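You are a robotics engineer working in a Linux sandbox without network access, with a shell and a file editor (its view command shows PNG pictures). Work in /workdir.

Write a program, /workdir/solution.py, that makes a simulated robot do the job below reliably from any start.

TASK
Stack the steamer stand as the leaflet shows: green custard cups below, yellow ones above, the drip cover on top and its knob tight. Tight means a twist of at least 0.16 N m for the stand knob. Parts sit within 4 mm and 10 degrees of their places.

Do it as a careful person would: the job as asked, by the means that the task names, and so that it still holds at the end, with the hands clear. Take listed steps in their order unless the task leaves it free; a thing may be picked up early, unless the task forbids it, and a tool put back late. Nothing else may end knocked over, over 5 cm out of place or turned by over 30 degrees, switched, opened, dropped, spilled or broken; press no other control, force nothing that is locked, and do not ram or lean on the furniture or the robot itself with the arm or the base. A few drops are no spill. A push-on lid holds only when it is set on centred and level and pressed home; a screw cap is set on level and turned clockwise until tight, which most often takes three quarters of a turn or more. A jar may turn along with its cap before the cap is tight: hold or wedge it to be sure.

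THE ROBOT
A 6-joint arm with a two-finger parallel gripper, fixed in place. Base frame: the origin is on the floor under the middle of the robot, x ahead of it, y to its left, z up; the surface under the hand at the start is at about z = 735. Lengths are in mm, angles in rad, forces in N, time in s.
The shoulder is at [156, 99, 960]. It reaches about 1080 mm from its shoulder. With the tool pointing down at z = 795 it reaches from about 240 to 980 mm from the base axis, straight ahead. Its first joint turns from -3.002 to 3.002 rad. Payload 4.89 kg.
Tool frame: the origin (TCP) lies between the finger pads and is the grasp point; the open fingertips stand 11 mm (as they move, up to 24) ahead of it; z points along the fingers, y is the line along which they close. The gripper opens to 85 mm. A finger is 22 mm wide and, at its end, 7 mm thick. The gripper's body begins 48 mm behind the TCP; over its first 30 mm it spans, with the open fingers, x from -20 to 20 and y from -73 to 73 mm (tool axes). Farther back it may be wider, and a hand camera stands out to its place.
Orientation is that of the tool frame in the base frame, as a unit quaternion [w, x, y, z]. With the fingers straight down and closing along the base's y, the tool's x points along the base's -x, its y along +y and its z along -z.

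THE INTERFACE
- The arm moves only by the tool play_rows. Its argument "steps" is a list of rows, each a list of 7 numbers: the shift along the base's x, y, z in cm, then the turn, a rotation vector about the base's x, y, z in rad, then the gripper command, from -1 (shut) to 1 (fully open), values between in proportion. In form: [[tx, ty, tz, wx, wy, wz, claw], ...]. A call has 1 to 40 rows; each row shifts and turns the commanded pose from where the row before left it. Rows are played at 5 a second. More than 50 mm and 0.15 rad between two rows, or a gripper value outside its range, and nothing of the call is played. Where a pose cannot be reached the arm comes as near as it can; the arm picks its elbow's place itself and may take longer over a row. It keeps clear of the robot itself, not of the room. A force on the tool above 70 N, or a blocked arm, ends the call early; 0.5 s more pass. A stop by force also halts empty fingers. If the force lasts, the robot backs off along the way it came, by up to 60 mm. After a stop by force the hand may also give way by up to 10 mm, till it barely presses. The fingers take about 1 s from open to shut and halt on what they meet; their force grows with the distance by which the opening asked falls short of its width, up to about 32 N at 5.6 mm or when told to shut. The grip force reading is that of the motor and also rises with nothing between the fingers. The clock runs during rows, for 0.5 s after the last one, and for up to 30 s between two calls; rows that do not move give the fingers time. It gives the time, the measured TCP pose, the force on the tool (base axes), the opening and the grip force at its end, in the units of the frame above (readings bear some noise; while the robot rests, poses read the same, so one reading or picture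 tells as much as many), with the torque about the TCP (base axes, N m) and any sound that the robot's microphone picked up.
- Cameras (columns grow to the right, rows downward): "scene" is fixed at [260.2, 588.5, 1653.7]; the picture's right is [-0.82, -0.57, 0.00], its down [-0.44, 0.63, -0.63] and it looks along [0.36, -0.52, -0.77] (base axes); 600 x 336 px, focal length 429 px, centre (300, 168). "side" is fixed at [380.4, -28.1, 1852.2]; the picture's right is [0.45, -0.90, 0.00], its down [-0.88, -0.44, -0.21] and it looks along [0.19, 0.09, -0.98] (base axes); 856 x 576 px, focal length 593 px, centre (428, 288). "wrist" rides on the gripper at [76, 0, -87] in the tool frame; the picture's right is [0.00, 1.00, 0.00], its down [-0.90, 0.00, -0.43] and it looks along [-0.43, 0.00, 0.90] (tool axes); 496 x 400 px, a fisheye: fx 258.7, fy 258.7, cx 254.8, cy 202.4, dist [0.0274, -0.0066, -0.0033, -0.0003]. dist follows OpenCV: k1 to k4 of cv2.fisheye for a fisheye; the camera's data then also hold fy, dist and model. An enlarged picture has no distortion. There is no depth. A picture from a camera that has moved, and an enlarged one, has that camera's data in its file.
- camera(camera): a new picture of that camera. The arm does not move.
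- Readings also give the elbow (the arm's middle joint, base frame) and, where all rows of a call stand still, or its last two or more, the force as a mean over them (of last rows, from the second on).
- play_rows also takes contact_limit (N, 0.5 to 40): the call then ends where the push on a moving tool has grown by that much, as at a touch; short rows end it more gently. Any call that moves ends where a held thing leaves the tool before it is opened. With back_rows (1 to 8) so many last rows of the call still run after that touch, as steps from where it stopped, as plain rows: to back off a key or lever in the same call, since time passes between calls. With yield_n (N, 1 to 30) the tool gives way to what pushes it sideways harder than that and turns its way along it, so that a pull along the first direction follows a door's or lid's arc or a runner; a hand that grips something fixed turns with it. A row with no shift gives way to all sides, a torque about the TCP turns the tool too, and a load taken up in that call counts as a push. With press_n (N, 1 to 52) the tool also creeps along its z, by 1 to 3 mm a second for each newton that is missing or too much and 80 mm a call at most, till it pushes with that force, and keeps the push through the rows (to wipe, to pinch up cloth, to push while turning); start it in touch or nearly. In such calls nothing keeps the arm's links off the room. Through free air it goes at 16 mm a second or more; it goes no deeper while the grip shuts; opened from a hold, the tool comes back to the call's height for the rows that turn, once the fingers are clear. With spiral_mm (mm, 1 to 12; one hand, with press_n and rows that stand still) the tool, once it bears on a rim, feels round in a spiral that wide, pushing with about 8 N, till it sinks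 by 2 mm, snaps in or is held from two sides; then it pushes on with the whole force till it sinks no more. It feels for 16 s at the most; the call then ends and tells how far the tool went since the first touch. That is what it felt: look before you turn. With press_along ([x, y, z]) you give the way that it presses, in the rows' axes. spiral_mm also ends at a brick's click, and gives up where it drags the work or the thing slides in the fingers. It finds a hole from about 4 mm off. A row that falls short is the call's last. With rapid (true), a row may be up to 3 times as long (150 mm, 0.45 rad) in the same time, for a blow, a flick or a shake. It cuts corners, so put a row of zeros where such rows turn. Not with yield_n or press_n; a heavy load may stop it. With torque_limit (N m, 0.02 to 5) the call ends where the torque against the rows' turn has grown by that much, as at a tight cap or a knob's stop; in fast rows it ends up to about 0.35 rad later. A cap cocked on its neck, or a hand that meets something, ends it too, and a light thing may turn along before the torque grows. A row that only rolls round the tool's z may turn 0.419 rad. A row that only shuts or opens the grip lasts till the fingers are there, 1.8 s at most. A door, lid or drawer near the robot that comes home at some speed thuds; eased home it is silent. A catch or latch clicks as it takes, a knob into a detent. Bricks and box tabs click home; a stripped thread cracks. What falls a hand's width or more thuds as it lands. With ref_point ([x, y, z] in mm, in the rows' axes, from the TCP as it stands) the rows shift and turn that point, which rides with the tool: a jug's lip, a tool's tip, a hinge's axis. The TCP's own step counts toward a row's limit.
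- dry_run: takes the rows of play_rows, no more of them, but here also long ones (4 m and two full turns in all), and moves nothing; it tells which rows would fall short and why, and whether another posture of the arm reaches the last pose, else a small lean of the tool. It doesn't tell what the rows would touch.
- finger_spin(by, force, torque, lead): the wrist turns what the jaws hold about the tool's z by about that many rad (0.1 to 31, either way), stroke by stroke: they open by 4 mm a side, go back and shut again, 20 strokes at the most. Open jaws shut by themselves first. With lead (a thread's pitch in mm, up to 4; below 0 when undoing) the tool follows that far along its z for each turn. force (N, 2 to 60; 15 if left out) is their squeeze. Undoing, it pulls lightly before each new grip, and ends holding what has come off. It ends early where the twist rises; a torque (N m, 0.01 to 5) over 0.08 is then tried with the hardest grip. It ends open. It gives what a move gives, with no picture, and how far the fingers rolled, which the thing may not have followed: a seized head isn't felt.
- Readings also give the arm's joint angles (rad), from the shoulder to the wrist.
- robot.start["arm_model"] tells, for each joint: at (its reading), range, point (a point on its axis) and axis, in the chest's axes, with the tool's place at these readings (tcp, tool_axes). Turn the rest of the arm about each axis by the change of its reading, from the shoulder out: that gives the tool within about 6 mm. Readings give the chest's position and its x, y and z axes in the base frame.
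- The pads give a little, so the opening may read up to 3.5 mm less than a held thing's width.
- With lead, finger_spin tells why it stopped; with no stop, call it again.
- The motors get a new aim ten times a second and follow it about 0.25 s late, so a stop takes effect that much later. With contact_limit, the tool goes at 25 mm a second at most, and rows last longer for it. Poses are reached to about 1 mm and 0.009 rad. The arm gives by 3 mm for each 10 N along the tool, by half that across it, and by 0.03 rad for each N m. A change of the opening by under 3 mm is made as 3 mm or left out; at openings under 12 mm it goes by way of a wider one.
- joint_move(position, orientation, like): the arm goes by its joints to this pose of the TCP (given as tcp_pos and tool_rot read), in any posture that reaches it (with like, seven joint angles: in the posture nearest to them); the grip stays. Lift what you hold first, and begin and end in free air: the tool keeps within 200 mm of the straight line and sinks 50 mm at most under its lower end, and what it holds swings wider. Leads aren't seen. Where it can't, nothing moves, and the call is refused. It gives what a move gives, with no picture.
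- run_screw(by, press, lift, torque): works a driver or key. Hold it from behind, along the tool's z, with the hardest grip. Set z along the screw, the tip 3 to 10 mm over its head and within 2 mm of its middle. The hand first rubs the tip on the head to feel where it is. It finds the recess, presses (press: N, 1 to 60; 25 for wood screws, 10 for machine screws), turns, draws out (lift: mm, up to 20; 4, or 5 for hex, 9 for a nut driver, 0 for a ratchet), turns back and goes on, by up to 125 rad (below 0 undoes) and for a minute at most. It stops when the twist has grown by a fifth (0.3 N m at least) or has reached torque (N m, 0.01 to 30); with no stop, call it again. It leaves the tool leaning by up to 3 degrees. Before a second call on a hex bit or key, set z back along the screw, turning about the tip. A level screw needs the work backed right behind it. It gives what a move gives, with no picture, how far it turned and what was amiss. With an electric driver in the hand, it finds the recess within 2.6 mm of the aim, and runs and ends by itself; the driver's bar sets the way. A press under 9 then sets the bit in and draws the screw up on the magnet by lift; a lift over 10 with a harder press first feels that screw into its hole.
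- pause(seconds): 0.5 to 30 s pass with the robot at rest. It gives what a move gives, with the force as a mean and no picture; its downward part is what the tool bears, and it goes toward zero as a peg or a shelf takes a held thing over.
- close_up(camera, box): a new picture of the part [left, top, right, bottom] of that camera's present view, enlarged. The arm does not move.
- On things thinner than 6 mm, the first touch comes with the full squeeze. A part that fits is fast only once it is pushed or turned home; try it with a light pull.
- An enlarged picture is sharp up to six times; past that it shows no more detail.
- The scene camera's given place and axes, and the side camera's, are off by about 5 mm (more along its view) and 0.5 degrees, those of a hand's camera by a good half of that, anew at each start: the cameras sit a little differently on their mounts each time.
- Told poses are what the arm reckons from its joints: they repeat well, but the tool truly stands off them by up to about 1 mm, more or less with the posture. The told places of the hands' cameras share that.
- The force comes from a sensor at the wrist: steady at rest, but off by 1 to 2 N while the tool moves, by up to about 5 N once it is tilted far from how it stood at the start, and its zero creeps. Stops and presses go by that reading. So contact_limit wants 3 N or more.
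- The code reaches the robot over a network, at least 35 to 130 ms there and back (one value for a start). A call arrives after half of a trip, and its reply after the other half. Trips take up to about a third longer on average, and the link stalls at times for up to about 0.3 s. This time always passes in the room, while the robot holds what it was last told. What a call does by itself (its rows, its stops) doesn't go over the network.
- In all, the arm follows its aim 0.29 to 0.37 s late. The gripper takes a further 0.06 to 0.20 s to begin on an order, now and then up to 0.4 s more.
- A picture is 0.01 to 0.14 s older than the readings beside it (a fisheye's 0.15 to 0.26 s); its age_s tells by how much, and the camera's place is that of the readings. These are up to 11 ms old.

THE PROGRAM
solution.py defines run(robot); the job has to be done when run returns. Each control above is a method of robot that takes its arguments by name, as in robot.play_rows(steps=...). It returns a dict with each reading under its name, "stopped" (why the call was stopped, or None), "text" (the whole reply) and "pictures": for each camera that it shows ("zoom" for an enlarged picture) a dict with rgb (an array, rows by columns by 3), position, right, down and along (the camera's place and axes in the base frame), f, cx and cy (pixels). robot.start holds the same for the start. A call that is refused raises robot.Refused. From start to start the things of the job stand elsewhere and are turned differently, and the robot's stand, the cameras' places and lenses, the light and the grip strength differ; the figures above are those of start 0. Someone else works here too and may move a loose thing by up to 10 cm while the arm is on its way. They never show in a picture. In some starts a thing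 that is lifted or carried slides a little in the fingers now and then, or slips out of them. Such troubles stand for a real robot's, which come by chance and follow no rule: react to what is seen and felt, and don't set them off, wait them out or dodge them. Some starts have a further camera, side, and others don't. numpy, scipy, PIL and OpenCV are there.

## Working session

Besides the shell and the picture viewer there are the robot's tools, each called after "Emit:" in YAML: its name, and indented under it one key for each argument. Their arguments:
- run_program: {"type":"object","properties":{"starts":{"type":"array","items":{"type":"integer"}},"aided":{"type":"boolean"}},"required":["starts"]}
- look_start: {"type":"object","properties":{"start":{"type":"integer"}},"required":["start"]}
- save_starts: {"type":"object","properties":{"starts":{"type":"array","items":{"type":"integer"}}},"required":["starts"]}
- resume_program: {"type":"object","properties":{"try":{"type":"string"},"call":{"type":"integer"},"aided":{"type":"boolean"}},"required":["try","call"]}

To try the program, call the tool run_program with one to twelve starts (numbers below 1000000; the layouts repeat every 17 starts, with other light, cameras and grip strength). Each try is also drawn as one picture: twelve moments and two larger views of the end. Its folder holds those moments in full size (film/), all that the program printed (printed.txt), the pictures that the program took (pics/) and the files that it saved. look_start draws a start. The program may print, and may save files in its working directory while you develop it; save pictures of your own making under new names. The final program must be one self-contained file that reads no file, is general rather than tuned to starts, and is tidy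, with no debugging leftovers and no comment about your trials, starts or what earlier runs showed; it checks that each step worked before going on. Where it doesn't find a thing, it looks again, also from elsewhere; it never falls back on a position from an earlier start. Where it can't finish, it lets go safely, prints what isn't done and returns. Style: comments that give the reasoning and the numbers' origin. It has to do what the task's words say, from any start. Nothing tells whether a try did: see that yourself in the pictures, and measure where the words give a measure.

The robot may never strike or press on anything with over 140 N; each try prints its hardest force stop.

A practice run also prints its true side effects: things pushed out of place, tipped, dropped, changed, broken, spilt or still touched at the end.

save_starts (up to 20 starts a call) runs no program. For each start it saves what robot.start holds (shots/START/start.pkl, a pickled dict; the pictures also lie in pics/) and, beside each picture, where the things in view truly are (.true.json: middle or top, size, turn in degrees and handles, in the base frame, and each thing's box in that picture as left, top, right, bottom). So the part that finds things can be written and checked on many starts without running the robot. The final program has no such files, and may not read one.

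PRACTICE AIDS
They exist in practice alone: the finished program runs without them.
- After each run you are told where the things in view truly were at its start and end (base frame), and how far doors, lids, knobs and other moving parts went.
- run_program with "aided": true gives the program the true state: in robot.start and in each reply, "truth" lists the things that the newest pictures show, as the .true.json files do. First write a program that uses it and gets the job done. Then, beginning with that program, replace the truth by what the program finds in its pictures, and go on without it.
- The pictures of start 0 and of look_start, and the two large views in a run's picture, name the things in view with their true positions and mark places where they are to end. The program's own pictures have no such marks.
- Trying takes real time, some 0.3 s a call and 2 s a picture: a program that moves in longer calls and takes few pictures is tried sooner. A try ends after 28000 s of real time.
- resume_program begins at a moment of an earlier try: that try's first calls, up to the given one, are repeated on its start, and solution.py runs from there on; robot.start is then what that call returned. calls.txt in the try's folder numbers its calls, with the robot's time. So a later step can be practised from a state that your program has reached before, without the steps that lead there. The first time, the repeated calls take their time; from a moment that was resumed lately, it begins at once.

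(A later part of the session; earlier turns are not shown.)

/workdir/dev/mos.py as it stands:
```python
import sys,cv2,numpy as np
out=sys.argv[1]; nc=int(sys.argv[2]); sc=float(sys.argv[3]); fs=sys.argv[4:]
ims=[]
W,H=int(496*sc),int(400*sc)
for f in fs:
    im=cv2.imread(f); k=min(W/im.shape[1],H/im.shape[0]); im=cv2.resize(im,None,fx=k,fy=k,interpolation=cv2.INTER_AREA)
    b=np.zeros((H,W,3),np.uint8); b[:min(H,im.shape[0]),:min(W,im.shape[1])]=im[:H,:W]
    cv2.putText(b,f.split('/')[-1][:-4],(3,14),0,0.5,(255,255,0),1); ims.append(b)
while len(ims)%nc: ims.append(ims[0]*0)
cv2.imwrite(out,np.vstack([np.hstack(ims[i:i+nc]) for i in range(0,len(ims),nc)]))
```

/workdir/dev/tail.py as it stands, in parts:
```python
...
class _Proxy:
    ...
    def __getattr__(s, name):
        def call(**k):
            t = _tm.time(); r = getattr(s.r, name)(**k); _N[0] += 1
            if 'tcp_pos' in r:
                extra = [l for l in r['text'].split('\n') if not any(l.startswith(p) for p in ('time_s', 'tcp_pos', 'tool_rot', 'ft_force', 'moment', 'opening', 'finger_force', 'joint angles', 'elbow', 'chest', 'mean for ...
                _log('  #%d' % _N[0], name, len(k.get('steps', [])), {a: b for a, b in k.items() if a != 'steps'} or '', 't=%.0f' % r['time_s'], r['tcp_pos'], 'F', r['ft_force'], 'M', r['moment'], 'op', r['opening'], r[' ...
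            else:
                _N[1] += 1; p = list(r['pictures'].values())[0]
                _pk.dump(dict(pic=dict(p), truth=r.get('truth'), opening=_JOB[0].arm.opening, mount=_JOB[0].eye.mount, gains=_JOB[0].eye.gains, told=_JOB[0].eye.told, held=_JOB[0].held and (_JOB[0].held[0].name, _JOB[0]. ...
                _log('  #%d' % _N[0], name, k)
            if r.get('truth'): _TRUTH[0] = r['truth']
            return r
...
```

```bash
cd /workdir && head -175 runs/007_start0/log.txt | cut -c1-230 | grep -v "close_up\| camera {"
```

```text
> prepare
> survey
  #1 play_rows 12  t=3 [460.3, -300.2, 1074.9] F [0.6, 0.5, 0.3] M [-0.06, 0.09, -0.05] op 85.1 0.0 j6 -0.199 (2s) joints allow a turn about the tool's z of: [3.142, -2.793]
    = travel [500.0, -0.64, 1075.0, 0.2, 0.0]
    = take_in 8: *dc(771,-50) *gc(321,-201) *gc(416,-262) *ls(656,-46) *ss(573,11) *ss(649,-145) *yc(672,-217) *yc(619,-317)
  #3 play_rows 17  t=8 [559.3, -22.5, 1075.0] F [-1.1, 0.3, -0.1] M [-0.06, -0.18, -0.01] op 85.1 0.1 j6 -0.202 (2s) joints allow a turn about the tool's z of: [3.142, -2.793]
    = travel [500.0, -0.04, 1075.0, 0.2, 0.0]
    = take_in 14: *ct(551,186) *ct(753,166) *dc(772,-49) *f(421,5) gc(321,-201) *gc(753,434) *gc(418,-264) *ls(657,-45) *ss(576,12) *ss(651,-143) *yc(576,332) *yc(682,330) *yc(673,-219) *yc(619,-318)
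  #5 play_rows 17  t=12 [485.0, 263.9, 1075.2] F [0.6, 0.2, 0.5] M [-0.03, 0.09, 0.0] op 85.1 0.0 j6 -0.197 (3s) joints allow a turn about the tool's z of: [3.142, -2.793]
    = travel [500.0, 0.56, 1075.0, 0.2, 0.0]
    = take_in 15: *ct(551,186) *ct(754,166) dc(772,-49) *f(422,9) gc(321,-201) gc(418,-264) *gc(754,434) *gc(376,126) *ls(658,-43) ss(651,-143) *ss(576,17) yc(673,-219) yc(619,-318) *yc(577,331) *yc(684,329)
  #7 play_rows 11  t=16 [606.2, 437.3, 1074.6] F [0.0, 0.4, 0.3] M [-0.06, -0.01, -0.03] op 85.1 0.0 j6 -0.215 (2s) joints allow a turn about the tool's z of: [3.142, -2.793]
    = travel [700.0, 0.68, 1075.0, 0.2, 0.3]
    = take_in 15: ct(551,186) *ct(754,166) dc(772,-49) f(422,9) gc(321,-201) gc(418,-264) gc(376,126) *gc(755,432) ls(658,-43) ss(651,-143) ss(576,17) yc(673,-219) yc(619,-318) *yc(685,326) *yc(582,329)
  #9 play_rows 18  t=20 [746.9, 136.2, 1075.4] F [0.0, 0.4, -0.3] M [-0.08, 0.02, -0.04] op 85.1 0.0 j6 -0.213 (3s) joints allow a turn about the tool's z of: [3.142, -2.793]
    = travel [700.0, 0.2, 1075.0, 0.2, 0.3]
    = take_in 15: ct(551,186) *ct(754,163) *dc(774,-49) f(422,9) gc(321,-201) gc(418,-264) gc(376,126) *gc(752,433) ls(658,-43) ss(651,-143) ss(576,17) yc(673,-219) yc(619,-318) yc(582,329) *yc(682,329)
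  #11 play_rows 18  t=25 [732.3, -197.1, 1074.6] F [0.3, -0.3, 0.7] M [0.03, 0.06, 0.0] op 85.1 0.0 j6 -0.223 (3s) joints allow a turn about the tool's z of: [3.142, -2.793]
    = travel [700.0, -0.28, 1075.0, 0.2, 0.3]
    = take_in 16: ct(551,186) *ct(754,163) *dc(772,-49) f(422,9) gc(321,-201) gc(418,-264) gc(376,126) gc(752,433) *k(773,-303) ls(658,-43) ss(576,17) *ss(652,-145) yc(582,329) yc(682,329) *yc(671,-219) *yc(617,-320)
  #13 play_rows 18  t=30 [565.1, -484.5, 1075.8] F [0.6, 0.2, -0.5] M [-0.07, 0.05, -0.03] op 85.1 0.0 j6 -0.208 (3s) joints allow a turn about the tool's z of: [3.142, -2.793]
    = travel [700.0, -0.76, 1075.0, 0.2, 0.3]
    = take_in 16: ct(551,186) ct(754,163) dc(772,-49) f(422,9) gc(321,-201) gc(418,-264) gc(376,126) gc(752,433) *k(772,-301) ls(658,-43) ss(576,17) ss(652,-145) yc(582,329) yc(682,329) *yc(671,-215) *yc(618,-315)
    = find_leaflet ([896.0, 2.0, 735.0], -90)
> find foot
> look_at [422.2, 8.6]
  #15 play_rows 30  t=46 [420.3, 9.0, 939.8] F [0.1, 0.5, 0.0] M [-0.07, 0.01, -0.03] op 85.1 0.0 j6 -0.204 (9s) joints allow a turn about the tool's z of: [3.142, -2.793]
    = travel [360.0, 0.02, 940.0, 0.2, 0.0]
    = take_in 16: ct(551,186) ct(754,163) dc(772,-49) *f(420,5) gc(418,-264) gc(752,433) *gc(377,131) *gc(325,-204) k(772,-301) ls(658,-43) ss(652,-145) *ss(575,14) yc(582,329) yc(682,329) yc(671,-215) yc(618,-315)
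> touch_table
  #17 play_rows 2  t=49 [420.1, 9.0, 939.9] F [0.2, 0.6, 0.4] M [-0.08, 0.03, -0.03] op 22.1 0.1 j6 -0.204 (2s) joints allow a turn about the tool's z of: [3.142, -2.793]
  #18 play_rows 12  t=52 [584.7, -87.8, 814.0] F [-0.4, 0.8, 0.2] M [-0.1, -0.06, -0.01] op 22.1 0.1 j6 -0.257 (2s) joints allow a turn about the tool's z of: [3.316, -2.793]
    = travel [531.22, -0.17, 814.2, 0.25, 0.0]
  #19 play_rows 34 {'contact_limit': 4} t=58 [584.5, -88.1, 759.0] F [0.3, 0.3, 1.0] M [-0.05, 0.01, -0.01] op 22.1 0.0 j6 -0.25 (3s) joints allow a turn about the tool's z of: [3.316, -2.793] | stopped in row 25: the force on the
  #20 play_rows 3  t=59 [583.6, -88.3, 814.6] F [-0.7, 0.9, -0.1] M [-0.12, -0.1, 0.0] op 22.1 0.1 j6 -0.251 (1s) joints allow a turn about the tool's z of: [3.316, -2.793]
  #21 play_rows 2  t=61 [583.6, -88.3, 814.5] F [-0.8, 0.4, 0.0] M [-0.06, -0.11, 0.0] op 84.9 0.0 j6 -0.251 (1s) joints allow a turn about the tool's z of: [3.316, -2.793]
> calibrate
> find cup tier
> look_at [551.3, 186.1]
  #22 play_rows 18  t=65 [523.6, 175.6, 939.8] F [-0.1, 0.3, 0.3] M [-0.02, -0.02, 0.0] op 84.9 0.1 j6 -0.206 (2s) joints allow a turn about the tool's z of: [3.142, -2.793]
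    = travel [495.34, 0.36, 939.81, 0.2, 0.0]
    = take_in 15: ct(754,163) *ct(550,186) dc(772,-49) gc(418,-264) gc(752,433) gc(377,131) gc(325,-204) k(772,-301) ls(658,-43) ss(652,-145) *ss(576,15) yc(582,329) yc(682,329) yc(671,-215) yc(618,-315)
  #24 play_rows 27  t=72 [549.8, 185.3, 939.4] F [-0.9, 0.4, -0.3] M [-0.06, -0.13, -0.02] op 84.9 0.1 j6 2.105 (4s) joints allow a turn about the tool's z of: [0.873, -5.061]
    = travel [524.48, 0.36, 939.81, -2.1, 0.0]
    fit calibrate cup tier q=0.97 n=333 [549.9, 182.7, 735.6] yaw 0.4 tilt 0.1 d_tool [-3.3, 0.9, -0.8] [-0.0, 0.1, -0.0] TRUE cup tier [550.0, 185.0, 744.0] yaw -90.0 tilt 0 z [735.0, 753.0]
  #26 play_rows 25  t=78 [549.5, 185.6, 939.4] F [-0.1, 0.1, 0.0] M [-0.03, -0.03, -0.02] op 84.9 0.1 j6 0.002 (4s) joints allow a turn about the tool's z of: [2.967, -2.967]
    = travel [524.48, 0.36, 939.81, 0.0, 0.0]
    fit calibrate cup tier q=0.94 n=324 [552.0, 186.1, 735.6] yaw 0.3 tilt 0.1 d_tool [-1.5, -0.1, -0.8] [-0.0, 0.1, -0.0] TRUE cup tier [550.0, 185.0, 744.0] yaw -90.0 tilt 0 z [735.0, 753.0]
  #28 play_rows 25  t=84 [549.6, 184.9, 940.0] F [-0.7, 0.7, 0.7] M [-0.1, -0.09, -0.03] op 84.9 0.2 j6 -2.105 (4s) joints allow a turn about the tool's z of: [5.061, -0.873]
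    = travel [524.48, 0.36, 939.81, 2.1, 0.0]
    fit calibrate cup tier q=0.95 n=328 [547.9, 186.1, 735.5] yaw 0.4 tilt 0.1 d_tool [-1.5, 2.0, -0.7] [0.0, 0.1, -0.0] TRUE cup tier [550.0, 185.0, 744.0] yaw -90.0 tilt 0 z [735.0, 753.0]
  #30 play_rows 17  t=88 [551.1, 186.0, 845.4] F [-0.1, 1.2, 0.6] M [-0.14, -0.01, -0.01] op 84.9 0.1 j6 -1.0 (2s) joints allow a turn about the tool's z of: [4.014, -1.92]
    = travel [524.48, 0.36, 844.81, 1.0, 0.0]
    fit calibrate cup tier q=0.96 n=331 [550.1, 187.4, 735.7] yaw 0.4 tilt 0.1 d_tool [-1.1, 0.9, -0.9] [0.0, 0.1, -0.0] TRUE cup tier [550.0, 185.0, 744.0] yaw -90.0 tilt 0 z [735.0, 753.0]
    = solve_mount ([-0.87, -2.82, -0.28], 0.09, 'table', np.float64(734.809))
  #32 play_rows 14  t=92 [419.6, 6.2, 939.6] F [-0.4, 0.7, -0.2] M [-0.1, -0.06, -0.02] op 84.9 0.1 j6 -0.377 (2s) joints allow a turn about the tool's z of: [3.316, -2.618]
    = travel [359.66, 0.02, 940.31, 0.38, 0.0]
> locate_stand
    fit locate_stand foot q=1.00 n=113 [418.9, 5.8, 734.6] yaw -0.0 tilt 0.0 d_tool [0.8, 0.4, 0.2] [-0.0, 0.0, 0.0] TRUE steamer stan [419.0, 6.0, 810.0] yaw 3.0 tilt 0 z [735.0, 885.0]
> read_post
    = fit_post ('q=1.00', [0.0, -0.1, 0.2], 'yaw 92.4', 'TRUE steamer stan [419.0, 6.0, 810.0] yaw 3.0 tilt 0 z [735.0, 885.0]')
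== STEP 0 call 34 real 80
> step short spacer 14.0
> fetch short spacer
> pick_up short spacer
> find short spacer
> look_at [576.3, 14.7]
  #35 play_rows 8  t=95 [546.2, 13.5, 939.6] F [-0.6, 0.4, -0.2] M [-0.07, -0.09, -0.01] op 84.9 0.1 j6 -0.204 (2s) joints allow a turn about the tool's z of: [3.142, -2.793]
    = travel [486.4, 0.03, 939.81, 0.2, 0.0]
    = take_in 15: ct(754,163) *ct(549,184) dc(772,-49) gc(418,-264) gc(752,433) gc(377,131) gc(325,-204) k(772,-301) *ls(656,-45) ss(652,-145) *ss(573,13) yc(582,329) yc(682,329) yc(671,-215) yc(618,-315)
> plan_grasp short spacer
  #37 play_rows 2  t=97 [546.1, 13.5, 939.6] F [-0.8, 0.3, 0.1] M [-0.05, -0.11, 0.0] op 36.3 0.0 j6 -0.204 (1s) joints allow a turn about the tool's z of: [3.142, -2.793]
  #38 play_rows 6  t=99 [573.5, 12.7, 818.6] F [-0.7, 0.6, 0.2] M [-0.12, -0.11, -0.03] op 36.1 0.1 j6 -0.197 (1s) joints allow a turn about the tool's z of: [3.142, -2.793]
    = travel [513.47, 0.03, 818.01, 0.2, 0.0]
> measure short spacer
    fit measure short spacer q=1.00 n=120 [573.8, 12.0, 735.1] yaw -0.0 tilt 0.0 d_tool [-0.4, -0.7, -0.3] [0.0, 0.0, 0.0] TRUE short spacer [574.0, 12.0, 745.0] yaw 64.0 tilt 0 z [735.0, 755.0]
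  #40 play_rows 2  t=100 [573.9, 12.0, 798.0] F [0.3, 0.3, -0.3] M [-0.05, 0.04, 0.0] op 36.1 0.0 j6 -0.199 (1s) joints allow a turn about the tool's z of: [3.142, -2.793]
  #41 play_rows 7 {'contact_limit': 5.0} t=102 [574.0, 12.4, 763.0] F [-0.5, 0.8, 0.0] M [-0.1, -0.08, -0.01] op 36.1 0.1 j6 -0.199 (2s) joints allow a turn about the tool's z of: [3.142, -2.793]
  #42 play_rows 2  t=104 [573.9, 12.3, 763.0] F [-0.6, 0.8, 0.3] M [-0.12, -0.1, 0.0] op 14.0 0.1 j6 -0.202 (1s) joints allow a turn about the tool's z of: [3.142, -2.793]
  #43 play_rows 2  t=106 [573.9, 12.3, 763.0] F [-0.3, 0.4, 0.0] M [-0.06, -0.05, 0.0] op 36.1 0.1 j6 -0.202 (1s) joints allow a turn about the tool's z of: [3.142, -2.793]
  #44 play_rows 3  t=107 [573.1, 11.5, 818.5] F [0.1, 0.3, -0.7] M [-0.02, 0.02, -0.03] op 36.1 0.1 j6 -0.201 (1s) joints allow a turn about the tool's z of: [3.142, -2.793]
!! TROUBLE in pick_up the fingers missed the short spacer
> fetch short spacer
> pick_up short spacer
> find short spacer
> look_at [652.0, -145.1]
  #45 play_rows 12  t=110 [623.4, -137.5, 939.3] F [-0.7, 1.0, 0.2] M [-0.14, -0.08, -0.03] op 36.1 0.1 j6 -0.202 (2s) joints allow a turn about the tool's z of: [3.142, -2.793]
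    = travel [579.42, -0.24, 939.81, 0.2, 0.0]
    = take_in 15: ct(754,163) ct(549,184) dc(772,-49) gc(752,433) gc(377,131) gc(325,-204) *gc(413,-264) k(772,-301) *ls(655,-46) *ss(642,35) *ss(649,-144) yc(582,329) yc(682,329) yc(671,-215) *yc(616,-320)
> plan_grasp short spacer
  #47 play_rows 2  t=112 [623.4, -137.4, 939.3] F [-0.7, 0.9, -0.5] M [-0.12, -0.09, -0.03] op 36.1 0.1 j6 -0.202 (1s) joints allow a turn about the tool's z of: [3.142, -2.793]
  #48 play_rows 6  t=114 [649.6, -144.4, 818.1] F [-0.5, 0.2, -0.7] M [-0.02, -0.08, -0.01] op 36.1 0.1 j6 -0.192 (1s) joints allow a turn about the tool's z of: [3.142, -2.793]
    = travel [606.5, -0.24, 818.01, 0.2, 0.0]
> measure short spacer
    fit measure short spacer q=0.95 n=114 [649.5, -144.7, 735.1] yaw 0.0 tilt 0.0 d_tool [-0.4, -0.3, -0.3] [0.0, 0.0, -0.0] TRUE short spacer [650.0, -145.0, 745.0] yaw -53.0 tilt 0 z [735.0, 755.0]
  #50 play_rows 2  t=115 [648.9, -144.7, 798.4] F [0.3, 0.3, -0.3] M [-0.04, 0.04, -0.01] op 36.1 0.1 j6 -0.204 (1s) joints allow a turn about the tool's z of: [3.142, -2.793]
  #51 play_rows 8 {'contact_limit': 5.0} t=117 [649.5, -144.9, 762.9] F [-0.8, 0.2, 0.0] M [-0.02, -0.1, -0.03] op 36.1 0.0 j6 -0.206 (1s) joints allow a turn about the tool's z of: [3.142, -2.793]
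  #52 play_rows 2  t=120 [649.5, -144.8, 762.9] F [-0.6, 0.2, 0.1] M [-0.02, -0.07, -0.02] op 21.6 30.7 j6 -0.206 (2s) joints allow a turn about the tool's z of: [3.142, -2.793]
  #53 play_rows 5  t=122 [649.8, -144.8, 818.2] F [-0.6, 0.5, -0.5] M [-0.09, -0.09, -0.04] op 21.6 31.2 j6 -0.204 (2s) joints allow a turn about the tool's z of: [3.142, -2.793]
> check_hold
    fit check_hold short spacer q=0.96 n=71 [649.5, -144.9, 790.3] yaw -15.0 tilt 0.2 d_tool [-0.1, -0.1, -0.4] [-0.0, -0.6, -0.0] TRUE short spacer [650.0, -145.0, 800.0] yaw -53.0 tilt 1 z [790.0, 810.0]
> thread 14.0
  #55 play_rows 17  t=126 [419.6, 6.2, 933.3] F [-0.2, 0.0, 0.1] M [0.01, -0.03, -0.03] op 21.6 30.8 j6 -0.386 (5s) joints allow a turn about the tool's z of: [3.316, -2.618]
    = travel [358.87, 0.02, 933.4, 0.38, 0.01]
> locate_stand
    fit locate_stand foot q=1.00 n=113 [419.1, 6.0, 734.5] yaw -0.0 tilt 0.1 d_tool [-0.2, 0.1, 0.1] [-0.0, 0.0, 0.0] TRUE steamer stan [419.0, 6.0, 810.0] yaw 3.0 tilt 0 z [735.0, 885.0]
  #57 play_rows 4  t=128 [418.6, 5.4, 933.2] F [-0.3, 0.1, 0.0] M [-0.01, -0.06, -0.03] op 21.6 30.6 j6 -0.384 (1s) joints allow a turn about the tool's z of: [3.316, -2.618]
    = travel [359.08, 0.02, 933.4, 0.38, 0.01]
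> check_hold
    fit check_hold short spacer q=0.96 n=72 [418.7, 5.2, 905.7] yaw 0.8 tilt 0.6 d_tool [-0.1, -0.1, -0.4] [0.0, -0.6, -0.0] TRUE short spacer [419.0, 5.0, 915.0] yaw -38.0 tilt 0 z [905.0, 925.0]
  #59 play_rows 2  t=129 [419.5, 6.2, 917.3] F [0.3, -0.2, 0.4] M [0.04, 0.07, -0.01] op 21.6 31.5 j6 -0.382 (1s) joints allow a turn about the tool's z of: [3.316, -2.618]
  #60 play_rows 26 {'contact_limit': 6} t=131 [418.8, 6.2, 896.0] F [-1.6, 0.8, 0.1] M [-0.14, -0.16, -0.03] op 21.6 31.1 j6 -0.386 (3s) joints allow a turn about the tool's z of: [3.316, -2.618] | stopped in row 10: the force on 
  #61 play_rows 19 {'contact_limit': 6} t=136 [419.0, 5.9, 839.7] F [-0.5, 0.4, 0.6] M [-0.06, -0.06, -0.01] op 21.6 31.3 j6 -0.386 (6s) joints allow a turn about the tool's z of: [3.316, -2.618]
> let_go
  #62 play_rows 2  t=138 [419.0, 5.9, 839.7] F [-0.2, 0.7, 0.7] M [-0.11, -0.06, -0.02] op 36.3 0.1 j6 -0.386 (2s) joints allow a turn about the tool's z of: [3.316, -2.618]
  #63 play_rows 7  t=140 [418.9, 6.2, 939.9] F [-0.5, 0.8, 0.1] M [-0.11, -0.08, -0.03] op 36.8 0.1 j6 -0.384 (1s) joints allow a turn about the tool's z of: [3.316, -2.618]
> confirm short spacer 
    fit confirm short spacer q=1.00 n=94 [419.3, 6.1, 749.2] yaw 0.8 tilt 0.0 d_tool [-0.2, 0.1, -0.4] [0.0, 0.0, 0.0] TRUE short spacer [420.0, 6.0, 759.0] yaw -43.0 tilt 0 z [749.0, 769.0]
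== STEP 1 call 64 real 127
> step cup tier 34.0
> fetch cup tier
> pick_up cup tier
> find cup tier
> look_at [548.9, 184.0]
  #65 play_rows 11  t=143 [521.2, 173.8, 940.2] F [-0.9, 0.1, 0.1] M [-0.02, -0.15, -0.03] op 36.8 0.0 j6 -0.201 (2s) joints allow a turn about the tool's z of: [3.142, -2.793]
    = travel [492.3, 0.36, 939.81, 0.2, 0.0]
    = take_in 14: ct(754,163) *ct(548,184) dc(772,-49) gc(752,433) gc(377,131) gc(325,-204) gc(413,-264) k(772,-301) ls(655,-46) *ss(643,37) yc(682,329) yc(671,-215) yc(616,-320) *yc(575,331)
> plan_grasp cup tier
  #67 play_rows 2  t=144 [521.1, 173.7, 940.2] F [-0.7, 0.4, 0.1] M [-0.06, -0.11, -0.03] op 36.8 0.0 j6 -0.201 (1s) joints allow a turn about the tool's z of: [3.142, -2.793]
  #68 play_rows 7  t=146 [548.5, 183.4, 818.6] F [-0.2, 0.7, 0.7] M [-0.08, -0.04, 0.0] op 36.3 0.0 j6 -0.201 (2s) joints allow a turn about the tool's z of: [3.142, -2.793]
    = travel [521.84, 0.36, 818.83, 0.2, 0.0]
> measure cup tier
    fit measure cup tier q=0.96 n=292 [549.7, 185.2, 734.8] yaw 0.4 tilt 0.0 d_tool [-1.7, 0.7, 0.0] [-0.0, -0.0, -0.1] TRUE cup tier [550.0, 185.0, 744.0] yaw -90.0 tilt 0 z [735.0, 753.0]
  #70 play_rows 2  t=148 [549.4, 185.3, 798.6] F [-1.0, 0.6, 0.1] M [-0.09, -0.15, -0.01] op 36.3 0.2 j6 -0.197 (1s) joints allow a turn about the tool's z of: [3.142, -2.793]
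  #71 play_rows 7 {'contact_limit': 5.0} t=150 [549.5, 185.2, 763.5] F [-0.5, 0.5, 0.3] M [-0.06, -0.07, -0.01] op 36.3 0.0 j6 -0.197 (1s) joints allow a turn about the tool's z of: [3.142, -2.793]
  #72 play_rows 2  t=152 [549.5, 185.2, 763.5] F [-0.4, 0.4, 0.5] M [-0.08, -0.13, 0.02] op 23.9 31.4 j6 -0.197 (2s) joints allow a turn about the tool's z of: [3.142, -2.793]
  #73 play_rows 5  t=154 [549.9, 185.6, 818.7] F [-0.3, 0.6, -1.4] M [-0.09, -0.05, -0.02] op 23.9 31.2 j6 -0.195 (2s) joints allow a turn about the tool's z of: [3.142, -2.793]
> check_hold
    fit check_hold cup tier q=0.90 n=225 [550.2, 185.6, 790.1] yaw 0.4 tilt 0.0 d_tool [-0.0, -0.0, 0.1] [0.0, -0.0, -0.1] TRUE cup tier [550.0, 186.0, 799.0] yaw -90.0 tilt 0 z [790.0, 808.0]
> thread 34.0
  #75 play_rows 15  t=158 [302.7, 124.4, 933.7] F [-0.2, 0.3, -1.5] M [-0.04, -0.03, -0.04] op 23.9 31.0 j6 -0.374 (4s) joints allow a turn about the tool's z of: [3.316, -2.618]
    = travel [273.27, 0.47, 933.72, 0.38, -0.0]
> locate_stand
    fit locate_stand foot q=1.00 n=36 [419.1, 6.6, 735.1] yaw 0.0 tilt 0.1 d_tool [-0.2, 0.6, -0.6] [0.0, -0.1, 0.0] TRUE short spacer [420.0, 6.0, 759.0] yaw -43.0 tilt 0 z [749.0, 769.0]
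  #77 play_rows 12  t=161 [419.6, 6.3, 934.7] F [-0.2, 0.3, -0.8] M [-0.06, -0.05, -0.01] op 23.9 31.1 j6 -0.703 (3s) joints allow a turn about the tool's z of: [3.665, -2.269]
    = travel [358.85, 0.02, 934.0, 0.7, -0.0]
> check_hold
```

```bash
cd /workdir && sed -i "s/'mean force', 'truth'/'mean force', 'truth', 'joints allow'/" dev/tail.py && cat > dev/lg.sh <<'E'
#!/bin/sh
# lg.sh run from to : log lines between two call numbers
awk -v a=$2 -v b=$3 '/^  #/{n=substr($1,2)+0} n>=a&&n<=b' /workdir/runs/$1/log.txt | grep -v "close_up\| camera {\|= travel\|> fetch\|> find \|> plan_grasp\|> check_hold\|> locate_stand\|> measure\|> let_go" | sed 's/joints allow[^|]*|\?//; s/play_rows //; s/the force on the tool changed by as much.*//; s/, /,/g' | cut -c1-${4:-220}
E
chmod +x dev/lg.sh; dev/lg.sh 007_start0 77 112; ls runs/007_start0/f*.jpg | tr '\n' ' ' | sed 's/runs.007_start0.//g'
```

```text
  #77 12  t=161 [419.6,6.3,934.7] F [-0.2,0.3,-0.8] M [-0.06,-0.05,-0.01] op 23.9 31.1 j6 -0.703 (3s) 
    fit check_hold cup tier q=0.90 n=225 [419.7,6.6,905.5] yaw 2.6 tilt 0.2 d_tool [-0.0,-0.0,0.1] [0.1,0.0,-0.1] TRUE cup tier [420.0,6.0,915.0] yaw -88.0 tilt 0 z [906.0,924.0]
  #79 2  t=162 [418.9,6.8,918.0] F [-0.1,0.3,-0.9] M [-0.04,-0.04,-0.01] op 23.9 31.5 j6 -0.693 (1s) 
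  #80 27 {'contact_limit': 6} t=165 [419.0,6.1,896.3] F [-0.2,-0.9,-1.6] M [-0.09,-0.01,0.0] op 23.9 31.2 j6 -0.705 (3s)  stopped in row 10: 
  #81 19 {'contact_limit': 6} t=169 [419.0,6.0,840.4] F [-1.5,-2.1,-0.2] M [-0.05,0.02,-0.01] op 23.9 31.3 j6 -0.695 (8s) 
  #82 2  t=171 [418.7,6.8,840.0] F [0.0,0.6,-0.2] M [-0.08,-0.01,-0.03] op 38.0 0.0 j6 -0.693 (1s) 
  #83 7  t=173 [419.3,7.2,940.3] F [-1.1,1.0,-0.5] M [-0.13,-0.17,-0.03] op 38.0 0.1 j6 -0.691 (1s) 
> confirm cup tier 
    fit confirm cup tier q=0.85 n=276 [418.8,6.1,768.7] yaw 5.7 tilt 0.1 d_tool [0.5,-0.4,0.1] [-0.1,-0.1,-3.3] TRUE cup tier [419.0,6.0,778.0] yaw -85.0 tilt 0 z [769.0,787.0]
== STEP 2 call 84 real 165
> step green cup 23.0
> pick_up green cup
> look_at [376.8,131.0]
  #85 10  t=176 [392.9,137.6,940.2] F [-0.5,0.3,0.4] M [-0.03,-0.1,0.0] op 38.0 0.1 j6 -0.209 (2s) 
    = take_in 13: ct(754,163) dc(772,-49) gc(752,433) gc(325,-204) gc(413,-264) *gc(376,127) k(772,-301) ls(655,-46) ss(643,37) yc(682,329) yc(671,-215) yc(616,-320) yc(575,331)
  #87 2  t=178 [392.9,137.5,940.2] F [-0.5,-0.1,0.1] M [0.02,-0.09,0.0] op 62.1 0.0 j6 -0.209 (1s) 
  #88 13  t=181 [376.2,126.3,827.1] F [-1.1,1.0,0.4] M [-0.12,-0.14,-0.05] op 62.1 0.0 j6 0.581 (2s) 
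    fit measure green cup q=0.82 n=91 [374.4,127.5,734.8] yaw -0.0 tilt 0.0 d_tool [1.8,-0.9,-0.0] [0.0,-0.0,0.0] TRUE green custar [374.0,128.0,750.0] yaw 171.0 tilt 0 z [735.0,765.0]
  #90 2  t=183 [374.1,127.8,808.3] F [-0.2,0.7,-0.2] M [-0.09,-0.03,-0.04] op 62.1 0.0 j6 0.581 (1s) 
  #91 8 {'contact_limit': 5.0} t=185 [374.3,127.9,771.9] F [0.1,0.3,1.2] M [-0.03,0.01,-0.02] op 62.1 0.0 j6 0.578 (1s) 
  #92 2  t=187 [374.2,128.0,772.2] F [-0.5,0.7,0.2] M [-0.1,-0.06,-0.04] op 47.6 30.7 j6 0.578 (2s) 
  #93 5  t=189 [373.5,127.0,827.3] F [-0.4,1.2,-0.7] M [-0.18,-0.06,-0.02] op 47.6 31.3 j6 0.583 (2s) 
    fit check_hold green cup q=0.93 n=92 [374.5,126.6,790.0] yaw -34.9 tilt 1.6 d_tool [-0.5,-0.2,0.0] [0.0,-1.4,0.0] TRUE green custar [374.0,127.0,805.0] yaw 171.0 tilt 0 z [790.0,820.0]
> set_cup 23.0
  #95 37  t=197 [457.6,-25.6,942.9] F [-1.0,1.3,-0.2] M [-0.18,-0.14,-0.04] op 47.6 31.4 j6 -2.803 (9s) 
    fit locate_stand cup tier q=0.97 n=198 [418.8,5.8,768.7] yaw 5.6 tilt 0.1 d_tool [0.2,0.2,0.0] [-0.1,-0.1,0.1] TRUE cup tier [419.0,6.0,778.0] yaw -85.0 tilt 0 z [769.0,787.0]
  #97 7  t=200 [457.4,-26.3,822.7] F [-0.1,0.7,-0.7] M [-0.11,-0.02,0.0] op 47.6 31.1 j6 -2.801 (3s) 
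    fit check_hold green cup q=0.94 n=93 [456.8,-25.8,785.8] yaw 137.0 tilt 1.7 d_tool [-0.4,-0.2,-0.1] [0.0,-1.4,0.0] TRUE green custar [457.0,-26.0,801.0] yaw -17.0 tilt 0 z [786.0,816.0]
  #99 2  t=201 [458.2,-25.7,814.0] F [-1.1,0.4,-0.7] M [-0.05,-0.16,-0.01] op 47.6 31.3 j6 -2.796 (2s) 
  #100 7 {'contact_limit': 4} t=203 [458.4,-25.7,802.0] F [-1.0,0.1,1.0] M [0.02,-0.05,0.0] op 47.6 31.3 j6 -2.805 (3s)  stopped in row 6: 
  #101 5  t=204 [457.5,-26.6,943.1] F [-0.7,0.3,-1.2] M [-0.04,-0.09,-0.05] op 47.6 31.6 j6 -2.8 (2s) 
!! TROUBLE in set_cup the green cup doesn't go into its hole
> set_aside
  #102 31  t=211 [566.0,-112.0,826.8] F [-1.3,0.9,-1.1] M [-0.15,-0.17,-0.02] op 47.6 31.1 j6 -0.202 (8s) 
  #103 2  t=213 [565.1,-112.5,792.5] F [-0.2,0.7,0.0] M [-0.11,-0.04,-0.01] op 47.6 30.9 j6 -0.204 (2s) 
  #104 10 {'contact_limit': 4} t=215 [565.7,-111.5,772.1] F [0.3,0.3,-0.1] M [-0.07,-0.02,-0.02] op 47.6 31.0 j6 -0.201 (3s)  stopped in row 10: 
  #105 2  t=217 [565.7,-111.5,772.1] F [-0.1,0.7,0.0] M [-0.11,-0.03,-0.02] op 62.3 0.0 j6 -0.201 (1s) 
  #106 3  t=218 [565.4,-111.6,827.3] F [-0.2,0.7,-0.4] M [-0.1,-0.04,-0.03] op 62.3 0.0 j6 -0.194 (1s) 
> pick_up green cup
> look_at [566.0,-112.0]
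  #107 7  t=220 [536.8,-106.2,939.7] F [-0.6,0.5,0.1] M [-0.08,-0.09,-0.03] op 62.3 0.1 j6 -0.202 (1s) 
    = take_in 13: ct(754,163) dc(772,-49) gc(752,433) gc(325,-204) *gc(568,-113) *gc(415,-264) k(772,-301) ls(655,-46) *ss(642,35) yc(682,329) yc(671,-215) yc(616,-320) yc(575,331)
  #109 2  t=222 [536.8,-106.3,939.7] F [-0.6,0.4,-0.2] M [-0.08,-0.09,-0.02] op 62.3 0.1 j6 -0.202 (1s) 
  #110 7  t=224 [568.0,-111.9,827.2] F [-0.5,0.8,0.6] M [-0.14,-0.07,-0.02] op 62.3 0.0 j6 -0.199 (2s) 
    fit measure green cup q=0.86 n=95 [565.8,-111.7,734.8] yaw 0.0 tilt 0.0 d_tool [2.4,0.4,-0.0] [0.0,-0.0,0.0] TRUE green custar [566.0,-112.0,750.0] yaw -170.0 tilt 0 z [735.0,765.0]
  #112 2  t=225 [565.7,-112.0,807.8] F [-0.3,0.4,0.3] M [-0.04,-0.02,-0.02] op 62.3 0.0 j6 -0.195 (1s) 
f025.jpg f027.jpg f029.jpg f031.jpg f033.jpg f039.jpg f049.jpg f054.jpg f056.jpg f058.jpg f064.jpg f069.jpg f074.jpg f076.jpg f078.jpg f084.jpg f089.jpg f094.jpg f096.jpg f098.jpg f111.jpg f116.jpg f118.jpg f120.jpg f133.jpg f138.jpg f140.jpg f142.jpg f155.jpg f160.jpg f162.jpg f164.jpg 
```

```bash
cd /workdir && grep "contact_limit" runs/005_start0/printed.txt | cut -c1-170; grep "contact_limit': 4}" runs/007_start*/log.txt | cut -c1-190; python3 dev/mos.py v/m.png 4 1 runs/007_start0/f{076,084,096,098}.jpg runs/007_start0/f{054,058,078,064}.jpg
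```

```text
rows 27 {'contact_limit': 5} -> 19.9 [419.4, 6.1, 840.8] [0.0, 0.181, 0.984, -0.001] F [-0.7, 0.6, 0.0] M [-0.12, -0.11, -0.02] op 21.6 30.8 None j6 0.0 9.6s
rows 27 {'contact_limit': 5} -> 42.4 [419.7, 5.7, 899.0] [-0.002, 0.356, 0.934, 0.0] F [-0.6, 0.4, -0.9] M [-0.05, -0.07, -0.04] op 23.9 30.8 stopped in row 10: the force
rows 8 {'contact_limit': 5} -> 68.8 [452.7, 42.0, 801.8] [0.003, 0.914, 0.406, -0.003] F [-0.4, 0.9, 0.6] M [-0.19, 0.0, -0.02] op 47.1 31.3 stopped in row 8: the force o
rows 8 {'contact_limit': 5} -> 93.7 [382.6, 40.0, 801.7] [0.004, 0.358, 0.934, 0.0] F [0.8, 0.3, 0.6] M [-0.11, 0.05, 0.0] op 47.6 31.0 stopped in row 8: the force on the
rows 8 {'contact_limit': 5} -> 118.2 [385.0, -30.6, 802.0] [0.002, -0.407, 0.914, -0.001] F [-0.3, 0.1, 0.7] M [-0.07, -0.05, -0.03] op 48.1 30.7 stopped in row 8: the fo
rows 8 {'contact_limit': 5} -> 145.1 [456.9, -28.0, 802.0] [-0.002, 0.928, -0.371, -0.001] F [-0.7, 0.3, 1.9] M [-0.01, -0.02, 0.01] op 47.1 30.8 stopped in row 8: the fo
rows 30 {'contact_limit': 5} -> 173.4 [419.2, 6.1, 839.7] [-0.001, 0.184, 0.983, 0.001] F [-1.0, 0.8, 0.1] M [-0.12, -0.13, -0.01] op 21.2 30.8 None j6 0.002 8.2s
rows 25 {'contact_limit': 5} -> 199.3 [418.6, 5.8, 845.7] [0.0, 0.358, 0.934, -0.002] F [-0.5, 1.3, 0.8] M [-0.14, -0.01, -0.01] op 23.9 31.2 None j6 0.368 9.7s
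rows 8 {'contact_limit': 5} -> 225.0 [453.2, 43.0, 844.2] [-0.001, 0.914, 0.405, -0.001] F [-1.0, 0.5, 2.4] M [-0.19, -0.1, -0.02] op 47.6 31.1 None j6 2.07 5.3s
rows 8 {'contact_limit': 5} -> 250.2 [381.6, 39.1, 843.9] [0.002, 0.36, 0.933, 0.0] F [-0.9, 0.2, 0.8] M [-0.06, -0.09, -0.01] op 48.1 31.0 None j6 0.431 3.3s
rows 8 {'contact_limit': 5} -> 273.5 [385.3, -31.2, 844.7] [0.001, -0.404, 0.915, -0.001] F [-1.3, 0.1, 2.9] M [-0.1, -0.14, -0.03] op 48.1 31.1 None j6 -1.347 6.3s
rows 8 {'contact_limit': 5} -> 300.1 [456.5, -26.7, 844.8] [0.0, 0.928, -0.373, 0.001] F [-0.5, 0.4, 2.8] M [-0.02, 0.04, -0.02] op 48.1 31.2 None j6 -2.787 6.1s
rows 19 {'contact_limit': 5} -> 325.3 [418.7, 7.8, 862.8] [-0.002, 0.186, 0.982, 0.0] F [-0.5, 0.2, 0.7] M [-0.09, -0.08, -0.03] op 13.6 0.5 None j6 0.016 3.5s
rows 17 {'contact_limit': 5} -> 348.9 [418.4, 6.9, 882.9] [0.0, 0.185, 0.983, -0.002] F [-0.4, 0.5, -1.3] M [-0.09, -0.06, -0.05] op 25.5 31.3 None j6 0.009 9.0s
rows 6 {'contact_limit': 4} -> 371.0 [418.0, 6.7, 922.6] [-0.001, 0.189, 0.982, 0.002] F [-0.9, -0.2, -0.5] M [-0.06, 0.07, -0.02] op 31.5 30.9 stopped in row 4: the forc
runs/007_start0/log.txt:  #19 play_rows 34 {'contact_limit': 4} t=58 [584.5, -88.1, 759.0] F [0.3, 0.3, 1.0] M [-0.05, 0.01, -0.01] op 22.1 0.0 j6 -0.25 (3s) joints allow a turn about the to
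runs/007_start0/log.txt:  #100 play_rows 7 {'contact_limit': 4} t=203 [458.4, -25.7, 802.0] F [-1.0, 0.1, 1.0] M [0.02, -0.05, 0.0] op 47.6 31.3 j6 -2.805 (3s) joints allow a turn about the 
runs/007_start0/log.txt:  #104 play_rows 10 {'contact_limit': 4} t=215 [565.7, -111.5, 772.1] F [0.3, 0.3, -0.1] M [-0.07, -0.02, -0.02] op 47.6 31.0 j6 -0.201 (3s) joints allow a turn about
runs/007_start0/log.txt:  #122 play_rows 6 {'contact_limit': 4} t=244 [457.9, -26.8, 802.0] F [-3.4, 2.6, 5.9] M [-0.07, -0.07, 0.03] op 47.6 31.6 j6 -2.806 (3s) joints allow a turn about th
runs/007_start0/log.txt:  #126 play_rows 10 {'contact_limit': 4} t=257 [584.0, -82.4, 772.3] F [-0.4, 0.4, 1.1] M [-0.04, -0.08, -0.01] op 47.6 30.6 j6 -0.199 (3s) joints allow a turn about 
runs/007_start0/log.txt:  #144 play_rows 6 {'contact_limit': 4} t=287 [458.2, -26.4, 801.9] F [-0.2, 0.6, 0.3] M [-0.07, 0.02, -0.03] op 47.6 31.3 j6 -2.801 (3s) joints allow a turn about th
runs/007_start0/log.txt:  #148 play_rows 10 {'contact_limit': 4} t=300 [571.5, -106.2, 772.6] F [-0.2, 0.8, 0.8] M [-0.13, -0.03, 0.0] op 47.6 30.6 j6 -0.202 (3s) joints allow a turn about t
runs/007_start0/log.txt:  #166 play_rows 7 {'contact_limit': 4} t=329 [457.7, -26.2, 802.0] F [-0.4, 0.1, 0.5] M [0.03, 0.0, 0.0] op 47.6 30.5 j6 -2.796 (3s) joints allow a turn about the to
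runs/007_start0/log.txt:  #170 play_rows 10 {'contact_limit': 4} t=341 [572.7, -105.4, 773.0] F [-0.8, 0.5, 0.8] M [-0.09, -0.11, -0.02] op 47.6 30.7 j6 -0.199 (3s) joints allow a turn about
runs/007_start4/log.txt:  #19 play_rows 34 {'contact_limit': 4} t=58 [560.6, 464.3, 759.3] F [0.4, 0.7, 0.3] M [-0.12, 0.1, 0.01] op 22.1 0.1 j6 -0.199 (3s) joints allow a turn about the too
runs/007_start4/log.txt:  #88 play_rows 7 {'contact_limit': 4} t=178 [574.8, 705.4, 802.0] F [0.2, 0.5, 0.3] M [-0.11, 0.08, 0.0] op 47.2 24.0 j6 2.443 (3s) joints allow a turn about the too
runs/007_start4/log.txt:  #92 play_rows 10 {'contact_limit': 4} t=190 [410.7, 560.4, 779.1] F [1.0, -0.1, 0.3] M [0.05, 0.16, 0.01] op 47.2 24.6 j6 -0.201 (2s) joints allow a turn about the 
runs/007_start4/log.txt:  #110 play_rows 7 {'contact_limit': 4} t=218 [574.3, 705.1, 801.6] F [1.5, 1.2, 0.1] M [-0.19, 0.24, 0.0] op 47.2 24.6 j6 2.45 (3s) joints allow a turn about the too
runs/007_start4/log.txt:  #129 play_rows 7 {'contact_limit': 4} t=250 [620.0, 650.8, 802.1] F [1.4, 0.4, 0.2] M [-0.05, 0.21, 0.0] op 47.7 24.3 j6 -2.347 (3s) joints allow a turn about the t
runs/007_start4/log.txt:  #133 play_rows 10 {'contact_limit': 4} t=261 [560.2, 464.5, 773.0] F [1.4, 1.0, 0.4] M [-0.13, 0.16, 0.0] op 47.7 23.9 j6 -0.199 (3s) joints allow a turn about the 
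runs/007_start4/log.txt:  #151 play_rows 7 {'contact_limit': 4} t=288 [621.6, 651.1, 801.6] F [1.0, 0.4, 1.0] M [-0.08, 0.23, 0.01] op 47.7 24.3 j6 -2.344 (3s) joints allow a turn about the 
runs/007_start4/log.txt:  #155 play_rows 10 {'contact_limit': 4} t=299 [553.4, 464.2, 773.4] F [1.3, -0.7, 0.2] M [0.06, 0.18, 0.0] op 47.7 24.3 j6 -0.199 (3s) joints allow a turn about the 
runs/007_start4/log.txt:  #173 play_rows 7 {'contact_limit': 4} t=326 [621.0, 650.9, 802.1] F [1.5, 0.4, 1.0] M [-0.03, 0.23, 0.01] op 47.7 24.1 j6 -2.346 (4s) joints allow a turn about the 
runs/007_start4/log.txt:  #177 play_rows 10 {'contact_limit': 4} t=336 [554.4, 464.3, 785.1] F [1.9, 0.1, -0.2] M [-0.01, 0.29, 0.0] op 46.7 21.9 j6 -0.202 (1s) joints allow a turn about the
runs/007_start4/log.txt:  #195 play_rows 6 {'contact_limit': 4} t=363 [620.1, 651.2, 802.2] F [1.2, -0.2, 0.3] M [-0.01, 0.21, 0.04] op 47.2 24.6 j6 -2.346 (3s) joints allow a turn about the
runs/007_start4/log.txt:  #199 play_rows 10 {'contact_limit': 4} t=374 [555.1, 464.5, 775.9] F [1.3, 0.1, 0.2] M [0.0, 0.18, 0.01] op 47.2 25.1 j6 -0.201 (3s) joints allow a turn about the t
```

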